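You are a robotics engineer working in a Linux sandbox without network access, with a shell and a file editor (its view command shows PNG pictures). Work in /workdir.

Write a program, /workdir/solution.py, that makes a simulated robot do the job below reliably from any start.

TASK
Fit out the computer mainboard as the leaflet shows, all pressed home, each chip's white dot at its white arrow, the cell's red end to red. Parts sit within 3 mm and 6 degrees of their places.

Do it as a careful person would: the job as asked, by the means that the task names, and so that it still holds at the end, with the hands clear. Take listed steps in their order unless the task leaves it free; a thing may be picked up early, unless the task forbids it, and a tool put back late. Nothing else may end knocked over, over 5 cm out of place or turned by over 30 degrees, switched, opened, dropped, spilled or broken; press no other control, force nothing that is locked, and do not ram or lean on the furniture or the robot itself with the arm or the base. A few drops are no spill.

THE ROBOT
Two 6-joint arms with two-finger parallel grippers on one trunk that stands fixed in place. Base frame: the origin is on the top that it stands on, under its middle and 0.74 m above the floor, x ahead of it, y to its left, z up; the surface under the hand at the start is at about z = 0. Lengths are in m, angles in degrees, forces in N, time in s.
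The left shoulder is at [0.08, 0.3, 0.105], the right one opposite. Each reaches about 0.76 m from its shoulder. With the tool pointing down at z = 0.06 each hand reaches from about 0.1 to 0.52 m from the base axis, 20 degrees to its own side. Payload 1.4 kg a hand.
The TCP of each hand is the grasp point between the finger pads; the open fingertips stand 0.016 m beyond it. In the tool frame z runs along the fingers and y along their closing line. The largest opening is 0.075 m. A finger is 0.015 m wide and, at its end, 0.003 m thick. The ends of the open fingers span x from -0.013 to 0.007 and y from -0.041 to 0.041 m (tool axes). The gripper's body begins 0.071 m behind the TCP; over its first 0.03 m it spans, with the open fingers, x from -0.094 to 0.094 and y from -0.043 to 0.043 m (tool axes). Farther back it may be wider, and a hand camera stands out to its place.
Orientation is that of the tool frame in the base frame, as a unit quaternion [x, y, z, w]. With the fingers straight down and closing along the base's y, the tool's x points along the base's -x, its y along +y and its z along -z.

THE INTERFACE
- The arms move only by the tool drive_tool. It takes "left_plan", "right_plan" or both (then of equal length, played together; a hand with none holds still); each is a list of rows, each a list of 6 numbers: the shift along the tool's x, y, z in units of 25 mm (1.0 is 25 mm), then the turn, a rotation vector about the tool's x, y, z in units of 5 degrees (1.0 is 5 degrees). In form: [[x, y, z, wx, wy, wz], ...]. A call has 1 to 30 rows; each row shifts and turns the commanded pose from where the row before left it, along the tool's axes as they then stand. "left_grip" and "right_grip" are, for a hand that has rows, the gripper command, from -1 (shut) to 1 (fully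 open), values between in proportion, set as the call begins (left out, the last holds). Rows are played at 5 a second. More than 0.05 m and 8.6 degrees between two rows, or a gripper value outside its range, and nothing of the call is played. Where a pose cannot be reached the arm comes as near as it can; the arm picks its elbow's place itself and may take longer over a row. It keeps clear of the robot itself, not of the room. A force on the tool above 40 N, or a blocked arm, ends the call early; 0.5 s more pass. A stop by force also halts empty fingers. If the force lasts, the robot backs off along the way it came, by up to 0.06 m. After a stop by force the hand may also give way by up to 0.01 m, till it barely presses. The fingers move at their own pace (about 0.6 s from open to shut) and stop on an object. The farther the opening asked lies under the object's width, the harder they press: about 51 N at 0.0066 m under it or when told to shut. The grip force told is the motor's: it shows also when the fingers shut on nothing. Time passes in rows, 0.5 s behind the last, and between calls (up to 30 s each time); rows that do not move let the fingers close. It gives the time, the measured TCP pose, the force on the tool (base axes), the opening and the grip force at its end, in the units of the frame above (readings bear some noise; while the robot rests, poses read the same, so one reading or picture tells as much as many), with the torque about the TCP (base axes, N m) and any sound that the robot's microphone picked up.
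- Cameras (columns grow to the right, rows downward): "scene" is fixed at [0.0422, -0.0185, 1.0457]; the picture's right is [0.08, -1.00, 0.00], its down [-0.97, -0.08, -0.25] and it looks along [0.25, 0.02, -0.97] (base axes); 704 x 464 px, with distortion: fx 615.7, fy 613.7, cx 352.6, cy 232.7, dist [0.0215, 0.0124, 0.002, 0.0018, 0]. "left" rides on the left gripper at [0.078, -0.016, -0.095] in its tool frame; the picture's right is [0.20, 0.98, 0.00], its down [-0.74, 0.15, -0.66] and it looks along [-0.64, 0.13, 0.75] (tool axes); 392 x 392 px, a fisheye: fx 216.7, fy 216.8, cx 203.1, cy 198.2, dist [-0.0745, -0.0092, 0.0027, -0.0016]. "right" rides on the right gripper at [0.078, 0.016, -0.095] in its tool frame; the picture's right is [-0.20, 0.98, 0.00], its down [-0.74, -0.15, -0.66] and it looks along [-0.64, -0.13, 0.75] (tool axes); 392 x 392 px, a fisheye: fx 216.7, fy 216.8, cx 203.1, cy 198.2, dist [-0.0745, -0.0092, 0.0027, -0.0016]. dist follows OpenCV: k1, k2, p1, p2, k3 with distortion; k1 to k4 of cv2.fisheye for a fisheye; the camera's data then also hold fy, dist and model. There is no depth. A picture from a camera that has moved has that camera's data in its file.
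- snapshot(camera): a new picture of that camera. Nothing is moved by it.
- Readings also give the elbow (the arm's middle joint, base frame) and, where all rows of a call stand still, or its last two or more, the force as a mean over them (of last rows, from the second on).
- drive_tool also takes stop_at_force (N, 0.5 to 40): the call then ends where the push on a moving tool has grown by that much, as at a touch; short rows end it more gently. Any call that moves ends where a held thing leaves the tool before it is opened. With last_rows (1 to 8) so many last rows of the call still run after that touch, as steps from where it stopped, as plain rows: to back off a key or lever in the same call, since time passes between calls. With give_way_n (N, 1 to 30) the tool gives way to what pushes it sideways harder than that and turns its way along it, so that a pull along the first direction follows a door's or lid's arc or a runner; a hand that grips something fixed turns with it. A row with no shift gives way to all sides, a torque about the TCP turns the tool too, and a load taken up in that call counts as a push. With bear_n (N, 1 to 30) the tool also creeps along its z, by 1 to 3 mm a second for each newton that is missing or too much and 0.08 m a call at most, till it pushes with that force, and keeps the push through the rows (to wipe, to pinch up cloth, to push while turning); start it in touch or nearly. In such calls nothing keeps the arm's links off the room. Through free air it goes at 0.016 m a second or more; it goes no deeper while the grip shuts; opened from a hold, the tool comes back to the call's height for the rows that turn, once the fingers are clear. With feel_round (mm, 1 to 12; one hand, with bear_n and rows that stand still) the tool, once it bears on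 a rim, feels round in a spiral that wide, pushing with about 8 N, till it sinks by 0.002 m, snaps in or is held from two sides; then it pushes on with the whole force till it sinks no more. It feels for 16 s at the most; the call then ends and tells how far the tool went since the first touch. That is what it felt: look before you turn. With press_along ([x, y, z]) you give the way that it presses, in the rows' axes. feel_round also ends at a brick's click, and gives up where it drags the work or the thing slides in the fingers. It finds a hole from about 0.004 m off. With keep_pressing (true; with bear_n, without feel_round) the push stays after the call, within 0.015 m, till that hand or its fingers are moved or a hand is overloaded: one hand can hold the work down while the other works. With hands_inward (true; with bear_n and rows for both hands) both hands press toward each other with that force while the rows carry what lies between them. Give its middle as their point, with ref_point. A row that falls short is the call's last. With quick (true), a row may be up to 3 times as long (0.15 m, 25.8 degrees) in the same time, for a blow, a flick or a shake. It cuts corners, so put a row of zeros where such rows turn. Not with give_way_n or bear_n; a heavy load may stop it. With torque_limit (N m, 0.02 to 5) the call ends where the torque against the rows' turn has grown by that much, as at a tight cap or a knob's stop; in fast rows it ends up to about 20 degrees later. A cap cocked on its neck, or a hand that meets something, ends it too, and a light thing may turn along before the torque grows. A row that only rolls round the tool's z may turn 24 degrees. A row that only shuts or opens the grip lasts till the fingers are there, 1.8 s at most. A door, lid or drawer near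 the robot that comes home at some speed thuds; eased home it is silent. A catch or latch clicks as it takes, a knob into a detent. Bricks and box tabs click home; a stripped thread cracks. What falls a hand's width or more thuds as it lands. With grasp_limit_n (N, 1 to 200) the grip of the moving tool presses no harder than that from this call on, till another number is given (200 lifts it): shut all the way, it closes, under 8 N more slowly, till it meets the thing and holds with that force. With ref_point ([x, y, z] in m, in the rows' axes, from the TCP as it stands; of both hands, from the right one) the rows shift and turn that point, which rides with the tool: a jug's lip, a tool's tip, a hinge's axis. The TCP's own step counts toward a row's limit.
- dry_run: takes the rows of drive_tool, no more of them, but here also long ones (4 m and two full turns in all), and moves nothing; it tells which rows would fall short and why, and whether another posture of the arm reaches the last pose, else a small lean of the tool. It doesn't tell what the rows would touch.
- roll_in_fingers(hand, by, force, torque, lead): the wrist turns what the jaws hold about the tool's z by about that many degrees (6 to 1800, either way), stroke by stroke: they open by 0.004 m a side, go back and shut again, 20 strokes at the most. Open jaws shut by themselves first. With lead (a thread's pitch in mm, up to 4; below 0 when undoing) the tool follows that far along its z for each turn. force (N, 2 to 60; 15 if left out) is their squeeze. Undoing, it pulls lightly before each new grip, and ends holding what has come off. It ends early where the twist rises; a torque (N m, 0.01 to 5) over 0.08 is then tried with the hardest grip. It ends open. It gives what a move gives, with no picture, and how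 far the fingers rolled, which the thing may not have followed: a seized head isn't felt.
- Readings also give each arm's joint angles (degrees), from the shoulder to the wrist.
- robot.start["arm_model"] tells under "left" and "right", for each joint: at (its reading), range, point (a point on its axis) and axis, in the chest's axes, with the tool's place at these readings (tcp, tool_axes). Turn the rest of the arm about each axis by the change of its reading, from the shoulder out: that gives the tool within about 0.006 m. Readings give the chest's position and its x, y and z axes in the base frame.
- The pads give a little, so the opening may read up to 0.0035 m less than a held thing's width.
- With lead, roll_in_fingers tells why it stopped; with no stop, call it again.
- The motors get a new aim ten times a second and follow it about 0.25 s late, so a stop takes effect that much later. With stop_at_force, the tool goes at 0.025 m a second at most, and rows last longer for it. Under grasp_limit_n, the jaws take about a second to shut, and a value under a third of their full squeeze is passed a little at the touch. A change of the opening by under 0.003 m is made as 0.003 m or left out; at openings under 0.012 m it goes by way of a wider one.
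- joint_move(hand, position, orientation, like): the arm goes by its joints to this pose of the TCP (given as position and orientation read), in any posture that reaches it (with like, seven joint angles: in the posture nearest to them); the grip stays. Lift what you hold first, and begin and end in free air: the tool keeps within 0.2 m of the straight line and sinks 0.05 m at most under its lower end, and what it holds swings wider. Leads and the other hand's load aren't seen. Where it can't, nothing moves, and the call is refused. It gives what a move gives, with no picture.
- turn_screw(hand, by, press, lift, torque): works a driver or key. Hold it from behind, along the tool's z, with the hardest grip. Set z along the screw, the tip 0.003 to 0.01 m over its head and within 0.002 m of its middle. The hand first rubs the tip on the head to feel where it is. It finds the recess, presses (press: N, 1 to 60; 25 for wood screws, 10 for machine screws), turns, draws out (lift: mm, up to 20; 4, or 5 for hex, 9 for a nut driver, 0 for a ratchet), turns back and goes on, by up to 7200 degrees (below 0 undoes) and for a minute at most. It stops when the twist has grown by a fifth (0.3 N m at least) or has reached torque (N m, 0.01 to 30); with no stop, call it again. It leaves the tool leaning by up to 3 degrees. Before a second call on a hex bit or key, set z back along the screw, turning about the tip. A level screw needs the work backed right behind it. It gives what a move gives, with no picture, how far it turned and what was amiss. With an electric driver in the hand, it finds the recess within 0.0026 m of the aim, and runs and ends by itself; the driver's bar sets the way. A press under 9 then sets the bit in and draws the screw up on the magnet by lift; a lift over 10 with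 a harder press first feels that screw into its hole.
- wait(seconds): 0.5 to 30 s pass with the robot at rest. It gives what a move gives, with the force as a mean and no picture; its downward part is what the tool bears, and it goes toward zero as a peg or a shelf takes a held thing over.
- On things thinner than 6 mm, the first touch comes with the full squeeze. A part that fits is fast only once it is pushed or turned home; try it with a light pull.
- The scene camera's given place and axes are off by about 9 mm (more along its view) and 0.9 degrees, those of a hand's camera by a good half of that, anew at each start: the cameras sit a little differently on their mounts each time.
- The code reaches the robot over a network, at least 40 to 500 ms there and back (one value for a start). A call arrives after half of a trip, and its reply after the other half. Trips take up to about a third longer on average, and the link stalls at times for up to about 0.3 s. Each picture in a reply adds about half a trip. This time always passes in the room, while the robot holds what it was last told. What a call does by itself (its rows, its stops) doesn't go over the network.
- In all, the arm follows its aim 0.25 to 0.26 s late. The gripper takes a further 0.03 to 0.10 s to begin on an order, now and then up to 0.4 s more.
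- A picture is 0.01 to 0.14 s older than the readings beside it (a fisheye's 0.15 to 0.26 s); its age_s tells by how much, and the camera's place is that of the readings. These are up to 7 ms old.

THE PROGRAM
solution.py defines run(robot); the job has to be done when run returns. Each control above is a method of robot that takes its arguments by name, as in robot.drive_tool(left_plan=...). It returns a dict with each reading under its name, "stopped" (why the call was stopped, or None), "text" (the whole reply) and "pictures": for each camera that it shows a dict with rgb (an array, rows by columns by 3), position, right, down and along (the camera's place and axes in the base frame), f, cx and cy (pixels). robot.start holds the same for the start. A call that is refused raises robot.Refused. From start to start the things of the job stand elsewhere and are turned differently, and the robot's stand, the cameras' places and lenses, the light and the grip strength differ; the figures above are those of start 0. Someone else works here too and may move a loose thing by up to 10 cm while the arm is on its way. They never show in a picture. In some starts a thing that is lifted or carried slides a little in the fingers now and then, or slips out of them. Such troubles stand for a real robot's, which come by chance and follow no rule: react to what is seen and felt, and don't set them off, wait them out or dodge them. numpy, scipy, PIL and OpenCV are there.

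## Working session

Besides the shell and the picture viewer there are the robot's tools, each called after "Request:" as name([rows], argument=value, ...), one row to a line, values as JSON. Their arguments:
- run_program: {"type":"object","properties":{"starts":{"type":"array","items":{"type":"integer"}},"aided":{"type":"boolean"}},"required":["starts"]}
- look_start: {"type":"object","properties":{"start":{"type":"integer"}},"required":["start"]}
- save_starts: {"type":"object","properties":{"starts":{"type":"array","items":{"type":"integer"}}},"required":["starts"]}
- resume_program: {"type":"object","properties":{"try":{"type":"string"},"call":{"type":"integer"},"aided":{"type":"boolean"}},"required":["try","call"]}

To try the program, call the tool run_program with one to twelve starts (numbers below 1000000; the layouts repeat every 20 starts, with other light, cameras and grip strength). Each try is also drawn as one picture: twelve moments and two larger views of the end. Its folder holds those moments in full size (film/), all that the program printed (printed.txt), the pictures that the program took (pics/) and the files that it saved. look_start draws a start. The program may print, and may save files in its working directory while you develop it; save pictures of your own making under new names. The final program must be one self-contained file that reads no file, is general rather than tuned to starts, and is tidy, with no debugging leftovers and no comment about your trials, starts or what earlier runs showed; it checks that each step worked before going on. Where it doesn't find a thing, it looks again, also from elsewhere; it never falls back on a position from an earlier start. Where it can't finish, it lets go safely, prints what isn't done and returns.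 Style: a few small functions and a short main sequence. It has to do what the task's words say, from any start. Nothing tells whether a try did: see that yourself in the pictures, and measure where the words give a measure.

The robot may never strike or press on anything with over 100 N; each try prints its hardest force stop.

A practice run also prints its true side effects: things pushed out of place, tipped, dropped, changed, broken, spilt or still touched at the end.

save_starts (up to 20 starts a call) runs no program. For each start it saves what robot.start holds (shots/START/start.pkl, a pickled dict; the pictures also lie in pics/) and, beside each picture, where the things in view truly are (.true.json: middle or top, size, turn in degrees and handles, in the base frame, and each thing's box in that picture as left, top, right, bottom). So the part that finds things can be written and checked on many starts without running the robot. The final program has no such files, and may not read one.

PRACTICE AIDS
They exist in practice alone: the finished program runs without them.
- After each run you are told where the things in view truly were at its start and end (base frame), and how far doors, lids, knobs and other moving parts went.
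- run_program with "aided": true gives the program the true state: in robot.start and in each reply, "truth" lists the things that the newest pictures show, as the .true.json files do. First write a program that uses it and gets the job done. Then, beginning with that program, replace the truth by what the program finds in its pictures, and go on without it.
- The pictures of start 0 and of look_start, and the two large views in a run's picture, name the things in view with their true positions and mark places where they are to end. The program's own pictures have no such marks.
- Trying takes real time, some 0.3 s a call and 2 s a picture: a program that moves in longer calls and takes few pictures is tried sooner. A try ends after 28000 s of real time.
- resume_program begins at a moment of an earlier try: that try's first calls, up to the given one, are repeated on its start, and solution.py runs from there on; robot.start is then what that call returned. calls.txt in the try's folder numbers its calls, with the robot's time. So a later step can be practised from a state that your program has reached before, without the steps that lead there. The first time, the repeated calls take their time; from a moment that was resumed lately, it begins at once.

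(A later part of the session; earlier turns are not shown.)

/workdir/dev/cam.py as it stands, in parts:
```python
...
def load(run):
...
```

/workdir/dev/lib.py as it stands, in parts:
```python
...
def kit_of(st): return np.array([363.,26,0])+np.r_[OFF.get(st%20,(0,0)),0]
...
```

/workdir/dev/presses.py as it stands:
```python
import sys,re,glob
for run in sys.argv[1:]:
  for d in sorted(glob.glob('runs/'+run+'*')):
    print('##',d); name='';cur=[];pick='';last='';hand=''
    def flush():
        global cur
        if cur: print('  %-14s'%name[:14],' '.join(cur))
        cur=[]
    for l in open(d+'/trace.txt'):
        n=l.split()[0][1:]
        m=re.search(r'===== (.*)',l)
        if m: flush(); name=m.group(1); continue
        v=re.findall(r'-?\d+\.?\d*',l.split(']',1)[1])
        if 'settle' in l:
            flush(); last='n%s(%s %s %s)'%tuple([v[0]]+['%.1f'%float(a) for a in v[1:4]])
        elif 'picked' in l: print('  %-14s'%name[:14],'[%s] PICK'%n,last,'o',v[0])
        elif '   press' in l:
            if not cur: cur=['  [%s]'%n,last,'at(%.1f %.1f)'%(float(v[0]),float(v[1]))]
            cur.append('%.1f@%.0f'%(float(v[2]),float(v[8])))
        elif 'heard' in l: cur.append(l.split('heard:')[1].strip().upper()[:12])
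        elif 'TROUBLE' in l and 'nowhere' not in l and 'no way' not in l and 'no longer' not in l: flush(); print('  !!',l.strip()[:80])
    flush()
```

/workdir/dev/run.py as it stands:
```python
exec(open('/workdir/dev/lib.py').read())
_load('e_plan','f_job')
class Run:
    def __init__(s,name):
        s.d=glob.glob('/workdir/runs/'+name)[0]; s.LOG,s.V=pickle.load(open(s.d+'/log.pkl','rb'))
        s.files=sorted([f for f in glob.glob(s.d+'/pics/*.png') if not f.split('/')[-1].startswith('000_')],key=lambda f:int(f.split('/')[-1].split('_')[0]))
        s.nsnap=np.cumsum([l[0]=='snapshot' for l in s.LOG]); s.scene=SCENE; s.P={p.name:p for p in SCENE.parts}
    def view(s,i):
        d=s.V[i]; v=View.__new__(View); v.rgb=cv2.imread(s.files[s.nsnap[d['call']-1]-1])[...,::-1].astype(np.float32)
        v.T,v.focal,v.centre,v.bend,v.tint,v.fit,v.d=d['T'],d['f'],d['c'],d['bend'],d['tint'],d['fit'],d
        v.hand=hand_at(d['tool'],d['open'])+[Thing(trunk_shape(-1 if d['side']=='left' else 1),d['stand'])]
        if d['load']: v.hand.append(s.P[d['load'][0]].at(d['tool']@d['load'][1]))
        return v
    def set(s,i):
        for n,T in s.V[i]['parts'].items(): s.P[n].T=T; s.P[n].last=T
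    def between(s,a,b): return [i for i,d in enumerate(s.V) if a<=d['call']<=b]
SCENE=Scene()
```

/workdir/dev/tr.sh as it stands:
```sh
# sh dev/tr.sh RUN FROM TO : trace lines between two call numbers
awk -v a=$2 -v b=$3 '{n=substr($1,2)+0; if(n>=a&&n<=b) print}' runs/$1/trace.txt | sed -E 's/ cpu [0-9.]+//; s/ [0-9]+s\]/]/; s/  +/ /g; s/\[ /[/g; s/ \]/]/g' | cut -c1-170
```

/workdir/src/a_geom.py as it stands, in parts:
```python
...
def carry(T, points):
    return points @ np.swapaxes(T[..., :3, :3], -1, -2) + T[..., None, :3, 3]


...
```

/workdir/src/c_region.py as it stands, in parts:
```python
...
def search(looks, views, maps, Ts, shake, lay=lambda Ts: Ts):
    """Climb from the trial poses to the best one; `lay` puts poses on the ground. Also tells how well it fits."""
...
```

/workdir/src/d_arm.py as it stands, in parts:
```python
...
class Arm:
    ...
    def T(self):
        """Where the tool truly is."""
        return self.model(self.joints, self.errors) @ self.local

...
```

```bash
cd /workdir && cat > dev/tru.py <<'E'
# python dev/tru.py RUN NAME FROM TO : true places of things of that name, as they change
import pickle,sys,numpy as np
run,nm,a,b=sys.argv[1],sys.argv[2],int(sys.argv[3]),int(sys.argv[4])
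LOG,V=pickle.load(open('runs/%s/log.pkl'%run,'rb')); last=None
OFF={1:(-50,50),2:(0,-100),5:(0,-100),10:(0,50),12:(0,50),13:(-50,-100),17:(-50,0)}
o=np.array([363,26,0])+np.r_[OFF.get(int(run.split('start')[1])%20,(0,0)),0]
for i,(n,kw,r) in enumerate(LOG):
    if a<=i+1<=b and r.get('truth'):
        s=[(*(np.round(np.array(t['centre'])*1000)-o).astype(int).tolist(),t['yaw'],t['tilt'],t['foot_top_z']) for t in r['truth'] if nm in t['name']]
        if len(sys.argv)>5: s=[t for t in s if abs(t[1])<160]
        if s!=last: print(i+1,n[:5],s)
        last=s
E
python dev/tru.py 014_start22 memory 478 530 b | head -30; python dev/tru.py 014_start22 memory 570 700 b | cut -c1-200| head -40
```

```text
478 drive []
481 drive [(0, -93, 70, -90.0, 1, [0.06, 0.081])]
482 drive [(0, -93, 53, -90.0, 1, [0.042, 0.063])]
484 drive [(-2, -93, 48, -90.0, 0, [0.038, 0.059])]
486 drive [(-2, -93, 45, -90.0, 0, [0.035, 0.056])]
487 drive [(-2, -92, 44, -90.0, 0, [0.034, 0.055])]
488 drive [(-2, -92, 44, -90.0, 0, [0.033, 0.055])]
489 drive [(-2, -92, 44, -90.0, 1, [0.033, 0.055])]
490 drive [(-2, -93, 41, -90.0, 4, [0.027, 0.055])]
493 drive [(-2, -93, 41, -90.0, 4, [0.028, 0.055])]
495 drive [(-3, -93, 41, -90.0, 9, [0.027, 0.055])]
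502 drive [(-3, -93, 41, -89.0, 9, [0.027, 0.055])]
503 drive [(-3, -93, 41, -90.0, 8, [0.027, 0.055])]
504 drive [(-3, -93, 41, -89.0, 9, [0.027, 0.055])]
513 drive [(-1, -93, 42, -89.0, 4, [0.029, 0.055])]
514 drive [(-3, -93, 41, -90.0, 9, [0.027, 0.055])]
570 drive [(-24, -91, 68, -90.0, 1, [0.057, 0.079]), (-114, 5, 16, 88.0, 90, [0.014, 0.018])]
571 drive [(-24, -90, 51, -90.0, 1, [0.04, 0.062]), (-114, 5, 16, 88.0, 90, [0.014, 0.018])]
573 drive [(-23, -93, 48, -90.0, 0, [0.038, 0.059]), (-114, 5, 16, 88.0, 90, [0.014, 0.018])]
575 drive [(-23, -95, 45, -90.0, 0, [0.035, 0.056]), (-114, 5, 16, 88.0, 90, [0.014, 0.018])]
576 drive [(-23, -95, 44, -90.0, 0, [0.033, 0.055]), (-114, 5, 16, 88.0, 90, [0.014, 0.018])]
577 drive [(-23, -95, 42, -90.0, 1, [0.031, 0.053]), (-114, 5, 16, 88.0, 90, [0.014, 0.018])]
578 drive [(-23, -95, 39, -90.0, 0, [0.028, 0.05]), (-114, 5, 16, 88.0, 90, [0.014, 0.018])]
601 drive [(-25, -94, 39, -90.0, 0, [0.028, 0.05]), (-115, 6, 16, 88.0, 90, [0.014, 0.018])]
602 drive [(-25, -94, 39, -90.0, 0, [0.028, 0.05]), (-44, -90, 69, -91.0, 4, [0.055, 0.082]), (-115, 6, 16, 88.0, 90, [0.014, 0.018])]
603 drive [(-25, -94, 39, -90.0, 0, [0.028, 0.05]), (-45, -91, 51, -91.0, 4, [0.038, 0.065]), (-115, 6, 16, 88.0, 90, [0.014, 0.018])]
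605 drive [(-25, -94, 39, -90.0, 0, [0.028, 0.05]), (-46, -92, 48, -91.0, 5, [0.034, 0.063]), (-115, 6, 16, 88.0, 90, [0.014, 0.018])]
607 drive [(-25, -94, 39, -90.0, 0, [0.028, 0.05]), (-47, -93, 44, -90.0, 5, [0.03, 0.059]), (-115, 6, 16, 88.0, 90, [0.014, 0.018])]
608 drive [(-25, -94, 39, -90.0, 0, [0.028, 0.05]), (-47, -93, 44, -91.0, 6, [0.029, 0.058]), (-115, 6, 16, 88.0, 90, [0.014, 0.018])]
609 drive [(-25, -94, 39, -90.0, 0, [0.028, 0.05]), (-47, -93, 43, -91.0, 5, [0.029, 0.058]), (-115, 6, 16, 88.0, 90, [0.014, 0.018])]
611 drive [(-25, -94, 39, -90.0, 0, [0.028, 0.05]), (-47, -93, 43, -91.0, 5, [0.029, 0.057]), (-115, 6, 16, 88.0, 90, [0.014, 0.018])]
613 drive [(-25, -94, 39, -90.0, 0, [0.028, 0.05]), (-46, -90, 50, -90.0, 5, [0.036, 0.064]), (-115, 6, 16, 88.0, 90, [0.014, 0.018])]
615 drive [(-25, -94, 39, -90.0, 0, [0.028, 0.05]), (-46, -91, 49, -90.0, 5, [0.035, 0.063]), (-115, 6, 16, 88.0, 90, [0.014, 0.018])]
616 drive [(-25, -94, 39, -90.0, 0, [0.028, 0.05]), (-47, -92, 47, -90.0, 5, [0.033, 0.062]), (-115, 6, 16, 88.0, 90, [0.014, 0.018])]
618 drive [(-25, -94, 39, -90.0, 0, [0.028, 0.05]), (-47, -93, 45, -90.0, 5, [0.03, 0.059]), (-115, 6, 16, 88.0, 90, [0.014, 0.018])]
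619 drive [(-25, -94, 39, -90.0, 0, [0.028, 0.05]), (-47, -93, 44, -91.0, 5, [0.03, 0.058]), (-115, 6, 16, 88.0, 90, [0.014, 0.018])]
620 drive [(-25, -94, 39, -90.0, 0, [0.028, 0.05]), (-47, -94, 43, -90.0, 5, [0.029, 0.057]), (-115, 6, 16, 88.0, 90, [0.014, 0.018])]
624 drive [(-25, -94, 39, -90.0, 0, [0.028, 0.05]), (-46, -92, 49, -90.0, 4, [0.035, 0.062]), (-115, 6, 16, 88.0, 90, [0.014, 0.018])]
627 drive [(-25, -94, 39, -90.0, 0, [0.028, 0.05]), (-46, -93, 48, -90.0, 4, [0.035, 0.062]), (-115, 6, 16, 88.0, 90, [0.014, 0.018])]
629 drive [(-25, -94, 39, -90.0, 0, [0.028, 0.05]), (-47, -94, 45, -91.0, 5, [0.031, 0.059]), (-115, 6, 16, 88.0, 90, [0.014, 0.018])]
632 drive [(-25, -94, 39, -90.0, 0, [0.028, 0.05]), (-47, -94, 43, -91.0, 5, [0.029, 0.057]), (-115, 6, 16, 88.0, 90, [0.014, 0.018])]
634 drive [(-25, -94, 39, -90.0, 0, [0.028, 0.05]), (-47, -94, 42, -91.0, 4, [0.029, 0.056]), (-115, 6, 16, 88.0, 90, [0.014, 0.018])]
637 drive [(-25, -94, 39, -90.0, 0, [0.028, 0.05]), (-46, -91, 50, -91.0, 4, [0.036, 0.063]), (-115, 6, 16, 88.0, 90, [0.014, 0.018])]
639 drive [(-25, -94, 39, -90.0, 0, [0.028, 0.05]), (-47, -93, 48, -91.0, 4, [0.034, 0.061]), (-115, 6, 16, 88.0, 90, [0.014, 0.018])]
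640 drive [(-25, -94, 39, -90.0, 0, [0.028, 0.05]), (-47, -93, 47, -91.0, 4, [0.033, 0.06]), (-115, 6, 16, 88.0, 90, [0.014, 0.018])]
641 snaps [(-25, -94, 39, -90.0, 0, [0.028, 0.05]), (-48, -93, 47, -91.0, 4, [0.033, 0.06]), (-115, 6, 16, 88.0, 90, [0.014, 0.018])]
642 drive [(-25, -94, 39, -90.0, 0, [0.028, 0.05]), (-47, -94, 46, -90.0, 4, [0.032, 0.059]), (-115, 6, 16, 88.0, 90, [0.014, 0.018])]
643 drive [(-25, -94, 39, -90.0, 0, [0.028, 0.05]), (-47, -94, 45, -91.0, 4, [0.032, 0.059]), (-115, 6, 16, 88.0, 90, [0.014, 0.018])]
644 drive [(-25, -94, 39, -90.0, 0, [0.028, 0.05]), (-47, -94, 45, -91.0, 4, [0.031, 0.059]), (-115, 6, 16, 88.0, 90, [0.014, 0.018])]
645 drive [(-25, -94, 39, -90.0, 0, [0.028, 0.05]), (-47, -94, 45, -91.0, 4, [0.031, 0.058]), (-115, 6, 16, 88.0, 90, [0.014, 0.018])]
646 drive [(-25, -94, 39, -90.0, 0, [0.028, 0.05]), (-47, -94, 44, -91.0, 4, [0.031, 0.058]), (-115, 6, 16, 88.0, 90, [0.014, 0.018])]
650 drive [(-25, -94, 39, -90.0, 0, [0.028, 0.05]), (-47, -94, 44, -91.0, 4, [0.03, 0.058]), (-115, 6, 16, 88.0, 90, [0.014, 0.018])]
654 drive [(-25, -94, 39, -90.0, 0, [0.028, 0.05]), (-47, -94, 43, -90.0, 5, [0.029, 0.057]), (-115, 6, 16, 88.0, 90, [0.014, 0.018])]
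655 drive [(-25, -94, 39, -90.0, 0, [0.028, 0.05]), (-47, -94, 43, -91.0, 5, [0.029, 0.056]), (-115, 6, 16, 88.0, 90, [0.014, 0.018])]
656 drive [(-25, -94, 39, -90.0, 0, [0.028, 0.05]), (-47, -94, 42, -91.0, 4, [0.029, 0.056]), (-115, 6, 16, 88.0, 90, [0.014, 0.018])]
659 drive [(-25, -94, 39, -90.0, 0, [0.028, 0.05]), (-47, -92, 47, -91.0, 3, [0.034, 0.06]), (-115, 6, 16, 88.0, 90, [0.014, 0.018])]
```

```bash
cd /workdir && cat > dev/inhand.py <<'E'
# believed against true place of the load at the last look before each first press
exec(open('/workdir/dev/run.py').read())
import re
KEY={'chip':('chip','crystal'),'memory':('memory',),'fuse':('fuse',),'cell':('cell',),'can':('modulator',),'sink':('heat sink',)}
rows={}
for d in sorted(sum([glob.glob('runs/'+a+'*') for a in sys.argv[1:]],[])):
    R=Run(d[5:]); o=kit_of(int(d.split('start')[1])); seen=set()
    for i,v in enumerate(R.V[:-1]):
        w=R.V[i+1]
        if v['load'] and w['load'] and w['load'][0]==v['load'][0] and v['load'][0] not in seen:
            p=R.P[w['load'][0]]; T=w['tool']@w['load'][1]
            if min(norm(T[:3,3]-h[:3,3]) for h in p.homes)>20: continue
            c=carry(T,((p.corners.max(0)+p.corners.min(0))/2)[None])[0]
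            tr=[t for t in R.LOG[w['call']-1][2].get('truth') or [] if any(k in t['name'] for k in KEY[p.kind])]
            tr=[t for t in tr if norm(np.array(t['centre'])*1000-o-c)<7]
            if not tr: continue
            t=tr[0]; seen.add(p.name)
            rows.setdefault(p.kind,[]).append((d[5:],w['call'],p.name,c-(np.array(t['centre'])*1000-o),t['tilt'],np.degrees(np.arccos(T[2,2]))))
for k,r in rows.items():
    e=np.array([a[3] for a in r]); print(k,len(r),'mean',e.mean(0),'sd',e.std(0),'true tilt',np.percentile([a[4] for a in r],[50,90,100]))
    for a in r:
        if abs(a[3]-e.mean(0))[:2].max()>1.3 or abs(a[4]-a[5])>2.5: print('    ',a[0],a[1],a[2],a[3].round(1),'tilt',a[4],'believed %.1f'%a[5])
E
python dev/inhand.py 013 014
```

```text
chip 160 mean [ 0.05 -0.04 -0.06] sd [0.34 0.43 0.48] true tilt [0. 1. 5.]
     013_start10 67 processor [ 0.1  2.3 -1.9] tilt 5 believed 0.1
     013_start10 141 clock crystal [0.1 0.7 0.5] tilt 3 believed 0.1
     013_start19 134 clock crystal [ 0.1  0.  -0. ] tilt 3 believed 0.4
     014_start22 340 right port chip [ 1.6 -0.2 -1.5] tilt 0 believed 0.1
     014_start25 287 sound chip [ 0.5 -0.6 -0.9] tilt 4 believed 0.2
memory 80 mean [ 0.03 -0.41 -0.5 ] sd [0.4  0.55 0.57] true tilt [1. 1. 5.]
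     014_start22 485 memory module 1 [ 0.5 -1.9  0.2] tilt 0 believed 0.1
     014_start22 606 memory module 3 [ 1.6 -2.2  0.5] tilt 5 believed 0.2
     014_start22 725 memory module 4 [ 1.6 -1.8 -0.5] tilt 0 believed 0.1
fuse 20 mean [ 0.23 -0.2   0.02] sd [0.41 0.37 0.35] true tilt [12.  16.1 29. ]
     013_start10 482 fuse [-0.3 -0.1  0.3] tilt 12 believed 0.3
     013_start11 461 fuse [ 0.5 -0.2 -0.3] tilt 10 believed 0.0
     013_start15 491 fuse [ 0.1  0.  -0.6] tilt 13 believed 0.1
     013_start16 423 fuse [0.1 0.3 0.2] tilt 29 believed 0.1
     013_start17 531 fuse [ 0.2 -0.4  0. ] tilt 16 believed 0.3
     013_start19 472 fuse [ 0.3 -0.1 -0.1] tilt 13 believed 0.5
     013_start6 473 fuse [ 0.5  0.6 -0.2] tilt 11 believed 0.3
     013_start8 488 fuse [-0.  -0.2  0.5] tilt 7 believed 0.3
     014_start20 480 fuse [-0.3 -0.7  0.3] tilt 9 believed 0.0
     014_start21 472 fuse [ 0.5 -0.4 -0.3] tilt 12 believed 0.1
     014_start22 762 fuse [ 1.5 -0.8 -0.2] tilt 12 believed 0.3
     014_start23 510 fuse [-0.2 -0.6 -0.5] tilt 13 believed 0.1
     014_start24 499 fuse [ 0.5 -0.3  0.2] tilt 12 believed 0.2
     014_start25 536 fuse [ 0.3 -0.5  0.7] tilt 17 believed 0.1
     014_start27 490 fuse [ 0.1 -0.2 -0.1] tilt 11 believed 0.1
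     014_start29 478 fuse [-0.2 -0.7  0.7] tilt 11 believed 0.1
     014_start32 453 fuse [ 0.5 -0.  -0.1] tilt 16 believed 0.1
     014_start33 508 fuse [-0.1 -0.1 -0. ] tilt 13 believed 0.1
     014_start34 469 fuse [-0.  -0.3  0. ] tilt 10 believed 0.1
     014_start38 454 fuse [ 0.6  0.6 -0.3] tilt 8 believed 0.1
cell 20 mean [ 0.71 -0.24 -0.47] sd [0.62 0.32 0.44] true tilt [11. 11. 12.]
     013_start10 507 cell [ 1.   0.2 -0.9] tilt 11 believed 0.1
     013_start11 496 cell [ 0.1 -0.1 -0.3] tilt 11 believed 0.2
     013_start15 516 cell [ 1.3  0.  -0.2] tilt 11 believed 0.2
     013_start16 461 cell [ 1.4 -0.4 -1. ] tilt 11 believed 0.3
     013_start17 566 cell [0.4 0.3 0.4] tilt 11 believed 0.3
     013_start19 516 cell [ 0.7 -0.3 -0.5] tilt 11 believed 0.1
     013_start6 501 cell [ 1.3 -0.1  0.2] tilt 11 believed 0.1
     013_start8 521 cell [ 1.3 -0.5 -1.2] tilt 11 believed 0.1
     014_start20 516 cell [ 1.   0.1 -0.7] tilt 11 believed 0.3
     014_start21 517 cell [ 0.   0.1 -0.3] tilt 11 believed 0.2
     014_start22 1057 cell [ 2.4 -0.9 -0.6] tilt 11 believed 0.2
     014_start23 547 cell [ 0.1  0.  -1.3] tilt 11 believed 0.3
     014_start24 524 cell [ 0.6 -0.2 -0.3] tilt 11 believed 0.0
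     014_start25 564 cell [ 0.9  0.1 -0.3] tilt 11 believed 0.1
     014_start27 524 cell [ 1.2 -0.7 -0.1] tilt 11 believed 0.1
     014_start29 503 cell [ 0.4 -0.6  0.1] tilt 11 believed 0.2
     014_start32 490 cell [-0.3 -0.6 -0.4] tilt 11 believed 0.1
     014_start33 546 cell [ 0.1 -0.5 -0.5] tilt 11 believed 0.2
     014_start34 510 cell [ 0.1 -0.4 -0.4] tilt 12 believed 0.7
     014_start38 484 cell [ 0.5 -0.2 -0.9] tilt 11 believed 0.4
can 20 mean [ 0.4  -0.34 -1.21] sd [0.7  1.01 1.28] true tilt [2. 3. 3.]
     013_start16 505 modulator [-0.9 -1.7  1.2] tilt 2 believed 0.2
     013_start17 967 modulator [ 0.5 -0.3 -1.5] tilt 3 believed 0.2
     013_start6 566 modulator [ 0.6 -0.3 -1.1] tilt 3 believed 0.3
     013_start8 554 modulator [-0.2 -0.2  0. ] tilt 3 believed 0.2
     014_start23 678 modulator [ 0.3 -0.9 -1. ] tilt 3 believed 0.3
     014_start24 564 modulator [ 0.1 -0.7 -1.2] tilt 3 believed 0.2
     014_start32 533 modulator [ 1.7  0.4 -1.3] tilt 2 believed 0.5
     014_start34 572 modulator [-0.4 -2.2 -4.1] tilt 3 believed 0.3
     014_start38 535 modulator [ 1.2  3.1 -4.8] tilt 2 believed 0.1
sink 20 mean [ 0.36 -0.43 -0.44] sd [0.53 1.32 0.52] true tilt [1.  1.1 2. ]
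     013_start15 601 heat sink [ 0.3  1.9 -1. ] tilt 1 believed 0.1
     013_start17 835 heat sink [ 0.3 -1.7 -0.2] tilt 1 believed 0.5
     014_start20 648 heat sink [-0.2  1.6 -0.3] tilt 1 believed 0.1
     014_start22 1128 heat sink [ 1.8 -1.1  0.2] tilt 1 believed 0.2
     014_start33 653 heat sink [-0.  -4.8 -0.1] tilt 1 believed 0.2
```

```bash
cd /workdir && cat > dev/fo.py <<'E'
# python dev/fo.py RUN SIDE FROM TO : pose and force of each call
import pickle,sys,numpy as np
np.set_printoptions(precision=1,suppress=True,linewidth=200)
run,side,a,b=sys.argv[1],sys.argv[2],int(sys.argv[3]),int(sys.argv[4])
LOG,V=pickle.load(open('runs/%s/log.pkl'%run,'rb'))
for i,(n,kw,r) in enumerate(LOG):
    if a<=i+1<=b and n=='drive_tool' and side+'_plan' in kw:
        print(i+1,'%2d'%len(kw[side+'_plan']),np.array(r[side+'_position'])*1000,'F',np.array(r[side+'_ft_force']),'M',np.array(r[side+'_moment'])*10,'J',np.array(r[side+'_joint angles'])[[0,1,3,4,5,6]],'o %.1f'%(r[side+'_opening']*1000))
E
python dev/fo.py 014_start22 right 576 606; python dev/tru.py 014_start22 "" 576 606 | python -c "
import sys
for l in sys.stdin: print(l[:10],l[10:400])" | head -8
```

```text
576  3 [ 339.  -166.6   59.1] F [1.9 1.5 3.5] M [ 0.2  0.9 -0.2] J [ 31.9  14.  103.7  61.8  89.1 -58. ] o 2.7
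577  7 [ 338.  -166.1   56.2] F [-0.7  0.8 10.1] M [-0.4  1.   0.2] J [ 32.1  13.9 104.6  60.9  88.9 -58.1] o 2.7
578  7 [ 337.6 -165.3   52.3] F [-0.3 -2.6 16.3] M [ 3.  -0.3  0.1] J [ 32.1  14.3 104.9  60.4  88.7 -58.1] o 2.7
579  4 [ 338.4 -166.    53.5] F [-0.3 -1.   2.5] M [ 1.9 -0.3  0.3] J [ 31.9  14.2 104.8  60.5  88.7 -58.1] o 2.7
580  3 [ 338.1 -164.5   51.5] F [0.1 0.4 0.9] M [-0.5  0.   0.3] J [ 31.9  14.5 104.9  60.2  88.2 -58.1] o 12.7
581  3 [ 338.6 -162.8   74.2] F [-0.6 -0.5 -1.9] M [ 0.1 -0.2 -0.1] J [ 31.8  13.6 100.5  65.3  87.5 -58.2] o 12.7
592 11 [ 317.3 -326.2   68. ] F [0.2 0.6 1. ] M [0.1 0.5 0. ] J [  3.1  -4.9 122.2  59.   88.7 -86.3] o 44.7
594  3 [ 318.9 -325.8   51.1] F [0.5 0.4 0.7] M [ 0.   0.1 -0.3] J [  3.1  -3.8 125.2  54.6  88.7 -86.5] o 13.8
596  3 [ 318.4 -329.6   46.6] F [-0.1 -0.2  0.5] M [-0.3  0.5 -0.1] J [  2.7  -3.5 126.   53.5  89.2 -87. ] o 13.8
597  3 [ 319.5 -331.1   38.6] F [ 0.3 -0.2 -0.7] M [ 0.4 -0.2  0. ] J [  2.9  -2.6 127.3  51.4  90.  -87. ] o 13.8
598  3 [ 319.4 -331.3   39.7] F [ 1.  -0.9 -0.7] M [ 0.   0.1 -0.4] J [  2.7  -2.9 127.3  51.5  89.8 -87.1] o 13.8
599  3 [ 319.6 -330.5   40.9] F [-0.6 -0.6 -0.4] M [ 0.  -0.2  0.1] J [  2.8  -2.9 127.   51.8  89.8 -87. ] o 13.8
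600  4 [ 317.8 -330.4   41.4] F [-0.5  0.7 -0.1] M [ 0.4  1.1 -6.1] J [  2.7  -3.  126.9  51.9  89.6 -84. ] o 3.0
601  3 [ 316.9 -328.3   62.5] F [ 0.5 -1.2 -3. ] M [ 0.5 -0.6 -0.7] J [  2.4  -4.1 122.6  57.8  88.4 -83.4] o 2.7
602 11 [ 317.5 -163.6   85.9] F [-2.2 -1.1 -0.9] M [0.5 0.1 0.3] J [ 33.7   8.6 103.9  66.2  87.5 -56.1] o 2.7
603  3 [ 316.5 -163.3   68.5] F [ 0.5 -0.5  0.8] M [0.1 0.  0.3] J [ 33.8   9.3 107.   62.5  87.5 -55.9] o 2.7
605  3 [ 315.7 -164.5   65.5] F [ 1.6 -0.3  0.5] M [0.  0.3 0.3] J [ 34.3   9.9 107.2  62.5  88.6 -55.4] o 2.7
576 drive  [(48, 108, 33, -90.0, 0, [0.029, 0.037]), (47, 31, 33, -90.0, 0, [0.029, 0.037]), (48, -30, 33, -90.0, 0, [0.029, 0.037]), (0, 116, 33, -90.0, 0, [0.029, 0.037]), (0, 56, 33, -90.0, 0, [0.029, 0.037]), (-48, 108, 33, -90.0, 0, [0.029, 0.037]), (-48, 30, 33, -90.0, 0, [0.029, 0.037]), (114, -235, 27, -90.0, 11, [0.019, 0.036]), (119, -320, 26, -90.0, 11, [0.022, 0.03]), (-72, -361, 23, -3
577 drive  [(48, 108, 33, -90.0, 0, [0.029, 0.037]), (47, 31, 33, -90.0, 0, [0.029, 0.037]), (48, -30, 33, -90.0, 0, [0.029, 0.037]), (0, 116, 33, -90.0, 0, [0.029, 0.037]), (0, 56, 33, -90.0, 0, [0.029, 0.037]), (-48, 108, 33, -90.0, 0, [0.029, 0.037]), (-48, 30, 33, -90.0, 0, [0.029, 0.037]), (114, -235, 27, -90.0, 11, [0.019, 0.036]), (119, -320, 26, -90.0, 11, [0.022, 0.03]), (-72, -361, 23, -3
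578 drive  [(48, 108, 33, -90.0, 0, [0.029, 0.037]), (47, 31, 33, -90.0, 0, [0.029, 0.037]), (48, -30, 33, -90.0, 0, [0.029, 0.037]), (0, 116, 33, -90.0, 0, [0.029, 0.037]), (0, 56, 33, -90.0, 0, [0.029, 0.037]), (-48, 108, 33, -90.0, 0, [0.029, 0.037]), (-48, 30, 33, -90.0, 0, [0.029, 0.037]), (114, -235, 27, -90.0, 11, [0.019, 0.036]), (119, -320, 26, -90.0, 11, [0.022, 0.03]), (-72, -361, 23, -3
582 snaps  [(48, 108, 33, -90.0, 0, [0.029, 0.037]), (47, 31, 33, -90.0, 0, [0.029, 0.037]), (48, -30, 33, -90.0, 0, [0.029, 0.037]), (0, 116, 33, -90.0, 0, [0.029, 0.037]), (0, 56, 33, -90.0, 0, [0.029, 0.037]), (0, -4, 33, -90.0, 0, [0.029, 0.037]), (-48, 108, 33, -90.0, 0, [0.029, 0.037]), (-48, 30, 33, -90.0, 0, [0.029, 0.037]), (114, -235, 27, -90.0, 11, [0.019, 0.036]), (119, -320, 26, -90.0,
595 snaps  [(48, 108, 33, -90.0, 0, [0.029, 0.037]), (47, 31, 33, -90.0, 0, [0.029, 0.037]), (48, -30, 33, -90.0, 0, [0.029, 0.037]), (0, 116, 33, -90.0, 0, [0.029, 0.037]), (0, 56, 33, -90.0, 0, [0.029, 0.037]), (-48, 108, 33, -90.0, 0, [0.029, 0.037]), (-48, 30, 33, -90.0, 0, [0.029, 0.037]), (114, -235, 27, -90.0, 11, [0.019, 0.036]), (119, -320, 26, -90.0, 11, [0.022, 0.03]), (-72, -361, 23, -3
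600 drive  [(48, 108, 33, -90.0, 0, [0.029, 0.037]), (47, 31, 33, -90.0, 0, [0.029, 0.037]), (48, -30, 33, -90.0, 0, [0.029, 0.037]), (0, 116, 33, -90.0, 0, [0.029, 0.037]), (0, 56, 33, -90.0, 0, [0.029, 0.037]), (-48, 108, 33, -90.0, 0, [0.029, 0.037]), (-48, 30, 33, -90.0, 0, [0.029, 0.037]), (114, -235, 27, -90.0, 11, [0.019, 0.036]), (119, -320, 26, -90.0, 11, [0.022, 0.03]), (-72, -361, 23, -3
601 drive  [(47, 109, 33, -90.0, 0, [0.029, 0.037]), (46, 31, 33, -90.0, 0, [0.029, 0.037]), (47, -29, 33, -90.0, 0, [0.029, 0.037]), (-1, 117, 33, -90.0, 0, [0.029, 0.037]), (-1, 57, 33, -90.0, 0, [0.029, 0.037]), (-49, 109, 33, -90.0, 0, [0.029, 0.037]), (-49, 31, 33, -91.0, 0, [0.029, 0.037]), (113, -235, 27, -90.0, 11, [0.019, 0.036]), (117, -320, 26, -90.0, 11, [0.022, 0.03]), (-75, -361, 23, 
602 drive  [(47, 109, 33, -90.0, 0, [0.029, 0.037]), (46, 31, 33, -90.0, 0, [0.029, 0.037]), (47, -29, 33, -90.0, 0, [0.029, 0.037]), (-1, 117, 33, -90.0, 0, [0.029, 0.037]), (-1, 57, 33, -90.0, 0, [0.029, 0.037]), (-49, 109, 33, -90.0, 0, [0.029, 0.037]), (-49, 31, 33, -91.0, 0, [0.029, 0.037]), (113, -235, 27, -90.0, 11, [0.019, 0.036]), (117, -320, 26, -90.0, 11, [0.022, 0.03]), (-75, -361, 23, 
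```

```bash
cd /workdir && cat > tmp/t13.py <<'E'
import pickle,glob,numpy as np,re
np.set_printoptions(precision=1,suppress=True,linewidth=200)
for d in sorted(glob.glob('runs/01[34]_*')):
    LOG,V=pickle.load(open(d+'/log.pkl','rb')); name=''; out=[]
    for l in open(d+'/trace.txt'):
        m=re.search(r'===== (.*)',l)
        if m: name=m.group(1)
        if 'picked' in l and 'memory' in name:
            n=int(l.split()[0][1:]); a,b,c=LOG[n-3][2],LOG[n-2][2],LOG[n-1][2]
            if 'right_plan' not in LOG[n-2][1] or LOG[n-2][1].get('right_grip')!=-1: continue
            dj=np.array(b['right_joint angles'])-a['right_joint angles']
            out.append('%5.1f %5.2f dx%4.1f Fz%5.1f|'%(dj[6],b['right_moment'][2],(b['right_position'][0]-a['right_position'][0])*1000,c['right_ft_force'][2]))
    print(d[9:].ljust(8),*out)
E
python tmp/t13.py
```

```text
start10   -0.2 -0.11 dx 0.9 Fz -1.5|   0.0  0.03 dx 0.3 Fz -1.0|   0.0  0.00 dx 0.3 Fz -1.4|   0.0  0.01 dx 0.4 Fz -0.2|
start11    0.1  0.01 dx 0.8 Fz -0.3|  -0.2  0.01 dx 1.1 Fz -1.5|   0.3  0.12 dx 0.9 Fz -0.3|  -0.1 -0.05 dx 1.1 Fz -0.4|
start15    0.0 -0.03 dx 0.9 Fz -1.3|   0.0 -0.07 dx 0.9 Fz -0.8|  -0.1 -0.04 dx 0.4 Fz -0.6|   0.1 -0.03 dx 0.5 Fz -1.4|
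start16    0.0  0.05 dx 0.7 Fz -0.9|   0.0  0.03 dx 0.5 Fz -0.2|  -0.2  0.04 dx 1.3 Fz -1.0|  -0.1  0.05 dx 0.3 Fz -1.0|
start17    0.0  0.01 dx 0.8 Fz -1.2|   0.0 -0.07 dx 0.2 Fz -1.0|   0.0 -0.02 dx 0.4 Fz -0.8|   0.2 -0.11 dx 0.7 Fz -0.3|
start19    0.0 -0.04 dx 0.0 Fz -0.4|   0.0 -0.03 dx 0.2 Fz -0.5|   0.2  0.04 dx 0.1 Fz -0.9|   0.1  0.00 dx 0.5 Fz -0.6|
start6    -0.2  0.08 dx 0.6 Fz -0.6|  -0.3  0.07 dx 1.0 Fz -0.3|  -0.1  0.03 dx 0.3 Fz -1.2|  -0.1  0.00 dx 0.5 Fz -1.5|
start8    -0.1  0.08 dx 0.8 Fz -1.1|  -0.1  0.08 dx 0.0 Fz -0.4|   0.0  0.06 dx 1.0 Fz -1.4|  -0.4  0.05 dx 1.2 Fz -0.2|
start20   -0.1 -0.02 dx 0.4 Fz -0.6|   0.0  0.04 dx 0.1 Fz -1.6|   0.0  0.06 dx 0.1 Fz -3.4|   0.0 -0.02 dx 0.2 Fz -0.8|
start21   -0.1  0.00 dx 0.5 Fz -1.2|   0.0  0.00 dx-0.1 Fz -1.1|   0.0 -0.02 dx 0.0 Fz -1.2|  -0.1  0.00 dx 0.6 Fz -3.7|
start22    0.0  0.04 dx-0.1 Fz -0.5|   0.1 -0.05 dx-0.4 Fz -1.0|   0.1  0.02 dx 0.5 Fz -1.2|   3.0 -0.61 dx-1.8 Fz -3.0|  -0.1  0.00 dx 1.2 Fz -0.8|
start23    0.0  0.01 dx 0.8 Fz -1.6|  -0.1  0.01 dx 1.1 Fz -0.4|  -0.2 -0.03 dx 2.2 Fz -0.5|  -0.1  0.02 dx 0.5 Fz -1.0|
start24    0.1  0.03 dx 0.5 Fz -0.1|  -0.1  0.01 dx 1.0 Fz -1.1|   0.2  0.01 dx 1.0 Fz -0.2|   0.0 -0.02 dx-0.1 Fz -1.5|
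start25    0.1  0.01 dx 0.2 Fz -0.6|  -0.1 -0.09 dx 0.8 Fz -0.9|   0.1  0.03 dx 1.7 Fz -1.3|   0.1 -0.06 dx 0.7 Fz -1.1|
start27    0.0 -0.02 dx 1.1 Fz -2.9|   0.0 -0.01 dx 0.1 Fz -0.4|   0.0 -0.01 dx 0.0 Fz -1.7|  -0.3  0.05 dx 0.4 Fz  0.3|
start29    0.0  0.01 dx 0.7 Fz -0.4|  -0.1 -0.02 dx 0.8 Fz -0.2|   0.0  0.02 dx 0.4 Fz -1.4|   0.0  0.00 dx 1.2 Fz -1.2|
start32    0.1  0.00 dx 0.5 Fz -0.2|   0.1  0.06 dx 0.1 Fz -1.1|   0.0  0.02 dx 0.6 Fz -0.3|  -0.1  0.07 dx 1.0 Fz -1.1|
start33    0.1  0.05 dx 0.9 Fz -0.5|   0.0  0.00 dx 0.3 Fz -0.8|  -0.3 -0.06 dx 1.1 Fz -1.3|  -0.3  0.02 dx 1.8 Fz -0.8|
start34    0.2 -0.02 dx 0.7 Fz -2.2|  -0.1  0.00 dx 0.1 Fz -0.4|  -0.1 -0.04 dx 1.3 Fz -0.5|   0.0 -0.14 dx 0.0 Fz -1.4|
start38   -0.1  0.02 dx 0.9 Fz -1.6|  -0.2  0.03 dx 0.4 Fz -1.7|  -0.3  0.04 dx 1.1 Fz -0.6|   0.2  0.07 dx 1.1 Fz  0.2|
```

```bash
cd /workdir && sh dev/tr.sh 014_start23 536 600 | cut -c1-170 | head -60; python dev/tru.py 014_start23 cell 540 600
```

```text
[540] settle n=6 [-0.28 -0.41 -0.5 0.13 0.13 -0.22]
[542] picked o 23.8
[545] look 82 r [50. -67. 73.] corr [0. 0.2 -0.2 0.1 0.1 0.] fit 0.68 
[545] in hand [-0.25 0.07 -0.04 -0. -0.07 -0.] ['0.60/25', '0.81/35'] o 23.8
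[546] settle n=1 [-0.65 0.15 -0.75 -0.03 0.29 -0.03]
[547] look 83 r [50. -68. 69.] corr [-0.3 0. 0.1 0. 0. -0.] fit 0.69 
[547] in hand [-0.38 0. -0.13 0. -0.12 -0.02] ['0.60/25', '0.60/25'] o 23.8
[548] settle n=1 [-0.3 0.08 1.01 -0.02 0.2 -0.09]
[549] set_on True n=2 [0.43 -0.25 4.43 0.21 -0.61 -0.02]
[550] press [0.75 -0.83 0.08 -0.14 -0.37 -0.01] F [1.4 0.8 7.9] o 23.8
[551] press [0.38 -1.41 -0.97 -0.48 -0.14 0.04] F [-0.4 -0.4 16.6] o 23.8
[552] press [-0.19 -1.4 -2.23 -0.83 0.09 0.14] F [-1.2 -0.4 23.8] o 23.8
[553] press [-1.65 -2.61 -8.04 -1.29 0.89 0.2] F [-2.2 -1.8 28.4] o 23.8
[554] press [0.08 0.12 0.59 -0.37 0.09 0.19] F [-5. -3.4 3.4] o 23.8
[555] look 84 r [51. -68. 57.] corr [0.7 -0.4 0.4 0.1 -0.1 -0.1] fit 0.71 
[555] in hand [-0.18 -0.01 -0.06 0.01 -0.05 -0.03] ['0.59/26', '0.60/26'] o 23.8
[557] TROUBLE top press
[559] look 85 r [54. -66. 77.] corr [-0.4 0.4 -0.4 -0.1 0.1 0.1] fit 0.67 
[560] settle n=1 [0.48 0.87 -1.09 -0.15 -0.18 0.19]
[561] set_on True n=2 [1.23 0.18 2.2 -0.14 -0.07 -0.04]
[562] TEXT heard: snap
[562] press [3.94 0.22 -2.48 0.09 -0.3 -0.14] F [-2.5 -2.1 6.5] o 0.0
[563] TEXT stopped in row 6 (right hand): the force on the tool passed its limit at 40 N (the readings are from after the stop); the commanded pose is now the measured on
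[563] press [9.01 -0.29 -17.5 -0.37 -0.87 -0.28] F [4.6 3.6 2.] o 0.0
[564] TROUBLE the right arm was stopped (stopped in row 6 (right hand): the force on the tool passed its limit at 40 N (the readings are from after the stop); the command
[564] ===== cell
[566] look 86 r [56. -82. 109.] corr [0.3 -0.9 0.1 -0. -0.1 -0.2] fit 0.74 
[568] look 87 r [51. -74. 104.] corr [-0.3 -0.5 -0.3 -0.1 -0. 0.1] fit 0.63 
[570] look 88 r [54. -73. 104.] corr [-0.3 0.2 -0.1 0. 0. 0.1] fit 0.54 
[570] lying cell (51.9 -67.9 38.2 yaw 1 tilt 92) q 0.42
[570] measured q 0.40 0.80/90 (52.1 -68.3 36.8 yaw 0 tilt 1)
[570] measured q 0.40 0.79/91 (52.1 -68.1 36.9 yaw 1 tilt 1)
[570] measured q 0.40 0.78/90 (52.1 -68.1 36.9 yaw 1 tilt 1)
[570] measured q 0.40 0.80/91 (52.1 -68.3 36.7 yaw 0 tilt 1)
[570] inspect True 0.80/91 (52.1 -68.3 36.7 yaw 0 tilt 1)
[570] TROUBLE no way to take hold of it
[570] ===== modulator
[572] look 89 r [82. -410. 80.] corr [-0.5 0.6 0.4 0.1 -0.1 -0.1] fit 0.89 
[574] kit (-2.8 0.9 0.0 yaw 1 tilt 0) 0.70
[574] look 90 r [99. -426. 83.] corr [0.3 0.3 -0.3 -0. -0.1 -0.1] fit 0.50 
[576] kit (1.8 3.7 0.0 yaw -0 tilt 0) 0.69
[576] look 91 r [97. -428. 80.] corr [-0.2 -0.4 -0.1 -0.1 -0. 0.1] fit 0.43 
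[576] lying modulator (87.2 -427.8 12.7 yaw -40 tilt 178) q 0.55
[576] measured q 0.52 0.60/297 (87.3 -428.2 12.3 yaw -41 tilt 179)
[576] measured q 0.52 0.58/286 (87.3 -428.1 12.3 yaw -41 tilt 179)
[576] measured q -0.11 0.34/372 (93.3 -431.7 8.2 yaw -41 tilt 0)
[576] inspect True 0.34/372 (87.3 -428.2 12.3 yaw -41 tilt 179)
[579] PLAN modulator right from (90.1 -430.8 0.3 yaw -41 tilt 179) to (81.9 -184.1 26.6 yaw -81 tilt 114) w 43 slant 33/34 yaw -81 tip -7.0
[581] look 92 r [88. -431. 57.] corr [0.3 -0.2 0.2 0. -0. 0.1] fit 0.97 
[581] recheck [0.35 0.22 0.01 -0. -0. -0.17] ['0.70/116', '0.73/122'] q [0.48]
[583] look 93 r [87. -431. 42.] corr [0. -0.1 0.1 0. -0. 0.] fit 0.95 
[583] recheck [-0.07 0.07 0.01 -0. -0. -0.13] ['0.70/116', '0.72/118'] q [0.47]
[584] settle n=1 [-0.36 -0.73 1.08 -0.28 -0.11 0.18]
[596] settle n=12 [-1.14 0.58 -0.49 -0.01 0.41 0.02]
[598] picked o 43.0
[600] look 94 r [85. -206. 71.] corr [0.9 -0.1 -0.3 0.1 -0.1 -0.1] fit 0.68 
[600] in hand [-1.18 -0.01 0.27 -0.07 -0.74 -0.01] ['0.48/79', '0.59/95'] o 43.0
540 drive [(114, -235, 27, -90.0, 11, [0.019, 0.036])]
542 drive [(112, -236, 58, -90.0, 11, [0.05, 0.067])]
543 drive [(51, -67, 73, -90.0, 12, [0.064, 0.081])]
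544 drive [(51, -67, 56, -90.0, 11, [0.047, 0.064])]
546 drive [(51, -68, 52, -90.0, 11, [0.043, 0.06])]
548 drive [(51, -67, 49, -90.0, 11, [0.041, 0.058])]
549 drive [(52, -68, 43, -90.0, 12, [0.035, 0.052])]
550 drive [(52, -68, 40, -90.0, 12, [0.032, 0.049])]
551 drive [(52, -68, 40, -90.0, 12, [0.031, 0.049])]
553 drive [(52, -68, 40, -90.0, 11, [0.031, 0.048])]
554 drive [(52, -68, 40, -90.0, 11, [0.031, 0.049])]
562 drive [(52, -68, 38, -90.0, 14, [0.029, 0.046])]
563 drive [(52, -68, 38, -90.0, 33, [0.028, 0.048])]
```

```bash
cd /workdir && python dev/presses.py 013 014 | grep -v PICK | awk '/^##/{r=$2} /top press/{getline a; print r, prev, " => ", a} {prev=$0}' | sed -E 's/ +/ /g; s/runs\///' | cut -c1-230
```

```text
013_start15 video chip [100] n5(-0.1 -0.3 1.1) at(-0.3 -0.4) 0.4@8 -0.7@18 SNAP -2.4@26 POP 1.7@3 => video chip [111] n1(0.5 0.3 -1.9) at(-0.7 -0.2) 0.2@12 SNAP -1.4@17 0.1@-1
013_start16 processor [62] n1(-0.0 0.0 -0.7) at(-0.9 0.5) 0.4@11 -1.1@17 -3.5@25 -7.8@29 1.3@5 => processor [74] n1(0.4 -0.2 1.1) at(-0.1 1.1) -0.4@10 -1.7@18 SNAP -5.6@24 0.0@2
013_start17 video chip [112] n1(-0.3 0.0 1.0) at(-0.2 -1.1) -0.3@10 -2.1@16 SNAP -3.5@23 POP 1.1@2 => video chip [125] n3(0.1 0.6 -0.6) at(0.1 -0.6) -0.5@8 -2.1@17 SNAP -4.3@22 -0.1@2
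013_start6 clock crystal [143] n6(-0.1 0.1 0.3) at(-0.7 0.1) 0.3@10 SNAP -1.8@17 POP 1.4@-2 => clock crystal [153] n1(-0.1 0.7 -1.9) at(-0.1 0.1) 0.3@8 SNAP -2.1@16 0.8@-2
013_start6 letters chip [216] n1(0.3 -0.1 -0.7) at(-0.6 -0.5) 0.5@8 -0.8@17 -2.1@25 -6.7@29 1.8@3 => letters chip [229] n2(-0.2 -0.0 0.4) at(0.3 -1.4) 0.2@10 SNAP -1.6@18 0.7@2
013_start6 right port chi [283] n1(0.0 -0.5 1.0) at(-0.7 -0.6) 0.0@9 -1.2@19 -2.4@26 -6.7@30 0.9@3 => right port chi [300] n2(0.6 0.4 -1.6) at(0.8 -0.3) 0.8@9 0.2@17 SNAP -1.6@24 1.3@0
013_start8 clock crystal [146] n12(0.3 -0.2 -0.2) at(-0.5 0.3) 0.1@7 -1.1@17 -3.6@25 -8.5@27 0.9@3 => clock crystal [159] n2(-0.0 -0.7 -0.2) at(0.4 -0.8) 0.2@11 SNAP -1.9@16 0.7@1
014_start20 clock crystal [149] n12(-0.7 -0.9 2.9) at(-0.9 -0.1) -0.3@9 SNAP -2.2@17 POP 1.4@1 => clock crystal [159] n1(0.1 0.3 -0.8) at(0.1 -0.4) -0.6@9 SNAP -3.0@18 0.1@2
014_start20 heat sink [651] n1(0.4 -0.4 -0.4) at(-0.3 -0.5) 2.6@11 -0.3@16 -2.6@25 -7.8@29 1.7@4 => heat sink [667] n5(-0.0 -0.1 -1.5) at(-0.9 -0.7) 1.0@10 -1.1@16 -2.0@22 -5.7@28 1.9@-0
014_start20 !! [658 926s] TROUBLE top press => heat sink [688] n12(0.8 1.1 0.4) at(0.6 -0.4) 0.7@10 -1.3@18 -3.7@24 -8.4@28 1.6@5
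014_start21 fuse [486] n12(-0.7 0.7 0.6) at(-0.9 0.7) 2.9@14 0.6@21 -4.2@27 -9.0@31 0.6@3 => fuse [499] n2(0.3 0.3 0.3) at(2.5 2.0) -2.2@8 SNAP -4.2@17 -4.8@1
014_start22 clock crystal [184] n1(0.4 -0.6 -0.4) at(0.7 -0.7) -0.5@8 -1.9@15 -3.1@22 -7.0@27 0.6@5 => clock crystal [196] n1(0.6 -0.4 -1.5) at(0.7 -0.9) -0.7@8 SNAP -2.7@18 -0.3@0
014_start22 right port chi [344] n2(0.3 -0.3 0.5) at(0.4 -0.7) 0.6@10 -0.4@19 -1.7@26 -6.1@30 1.4@3 => right port chi [357] n2(0.5 -0.5 -0.6) at(1.2 -0.8) 2.1@12 1.1@20 0.1@25 -4.4@30 3.2@4
014_start22 !! [351 512s] TROUBLE top press => right port chi [368] n2(-0.0 -0.2 -0.7) at(1.1 -0.6) 2.1@10 0.7@17 -0.5@25 -3.3@30 2.9@5
014_start22 left port chip [441] n0(-0.1 0.3 0.8) at(-0.8 -0.9) -0.2@8 -1.1@15 SNAP -2.2@24 POP 0.2@4 => left port chip [453] n2(0.3 0.4 -1.4) at(0.3 -1.1) -0.1@8 SNAP -1.9@17 -0.4@4
014_start22 memory module [489] n2(-0.1 0.6 -0.3) at(-0.8 2.3) 4.0@12 0.7@19 -1.1@26 -5.0@29 2.3@4 => memory module [501] n1(-0.3 -0.9 -1.3) at(-0.4 0.2) 1.4@10 0.3@18 -0.7@23 -5.6@28 2.0@5
014_start22 !! [496 725s] TROUBLE top press => memory module [511] n1(-0.7 0.3 -1.2) at(-0.7 1.5) 1.4@11 0.2@17 5.3@1
014_start23 cell [550] n1(-0.3 0.1 1.0) at(0.8 -0.8) 0.1@8 -1.0@17 -2.2@24 -8.0@28 0.6@3 => cell SNAP -2.5@6 -17.5@2
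014_start24 processor [65] n2(0.3 0.1 -0.4) at(-0.0 1.2) 0.1@10 -2.1@17 -4.6@25 -8.8@29 1.3@2 => processor [79] n3(0.2 -0.5 -1.9) at(-0.2 0.3) -0.1@7 -1.2@17 SNAP -4.5@22 -0.0@1
014_start24 clock crystal [154] n12(-0.0 -0.4 0.4) at(-0.4 -0.0) -0.4@9 -2.3@16 -4.5@24 -9.5@29 0.8@1 => clock crystal [170] n5(-0.6 -0.5 -0.5) at(-0.7 -0.7) -0.3@7 SNAP -2.8@15 0.9@-2
014_start32 modulator [613] n6(0.4 0.1 -0.8) at(-0.7 0.7) 2.0@11 0.1@16 -1.9@24 -5.3@28 3.9@5 => modulator [626] n2(0.7 -0.6 1.4) at(0.1 1.3) -0.3@11 SNAP -3.5@15 0.6@0
014_start33 clock crystal [150] n8(0.2 -0.2 1.1) at(-0.3 0.8) -1.2@10 -3.5@15 -6.9@25 -12.6@28 -0.2@7 => clock crystal [164] n3(0.5 0.2 -1.9) at(-0.9 1.4) -0.1@8 SNAP -3.4@16 0.6@-1
014_start33 right port chi [288] n1(-0.1 -0.1 0.0) at(-2.0 0.3) -0.2@9 -1.8@18 -6.2@25 -8.7@30 1.5@4 => right port chi [305] n4(-0.7 0.5 -0.2) at(-2.8 -0.5) 0.3@7 -1.3@15 SNAP -3.7@22 0.5@2
014_start33 heat sink [657] n2(-0.2 0.5 0.0) at(-0.5 0.6) 2.7@8 -0.3@17 -1.1@24 -3.9@30 1.9@1 => heat sink [671] n3(-0.2 -0.5 -1.7) at(0.4 0.8) 1.1@7 -0.0@15 -0.9@23 -4.8@28 1.9@1
014_start33 !! [664 842s] TROUBLE top press => heat sink [682] n2(0.5 -0.6 0.4) at(0.1 0.7) 0.7@11 0.1@18 -1.3@25 -6.3@30 2.0@5
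014_start34 processor [62] n1(-0.1 0.1 -1.0) at(0.1 0.5) 0.6@9 -1.1@16 -4.2@24 -8.5@28 1.7@2 => processor [74] n1(-0.1 0.1 -1.7) at(-0.5 1.3) 0.1@10 -1.4@17 SNAP -5.0@23 0.6@4
014_start34 cell [521] n9(0.3 0.3 -0.5) at(0.3 -0.5) 0.3@11 -1.3@18 -2.5@24 -7.2@30 1.1@1 => cell SNAP -2.4@7 -4.2@16 -1.6@0
014_start34 modulator [576] n2(0.2 -0.1 0.5) at(-0.8 -1.1) -1.7@9 -3.8@16 -7.7@22 -12.4@27 -1.5@3 => modulator [594] n2(0.2 0.4 0.1) at(-0.8 -0.9) -0.3@9 SNAP -3.1@18 1.1@-0
014_start38 modulator [538] n1(-0.4 -0.4 -1.1) at(0.0 1.1) -0.4@8 -2.0@16 -3.2@23 -5.5@29 1.3@1 => modulator [550] n1(0.6 0.3 1.0) at(0.0 0.8) 3.3@10 2.0@19 5.1@0
014_start38 !! [545 808s] TROUBLE top press => modulator [560] n3(0.5 -0.9 0.4) at(-0.3 0.3) 3.2@10 1.7@19 -0.9@26 -5.6@31 4.5@1
```

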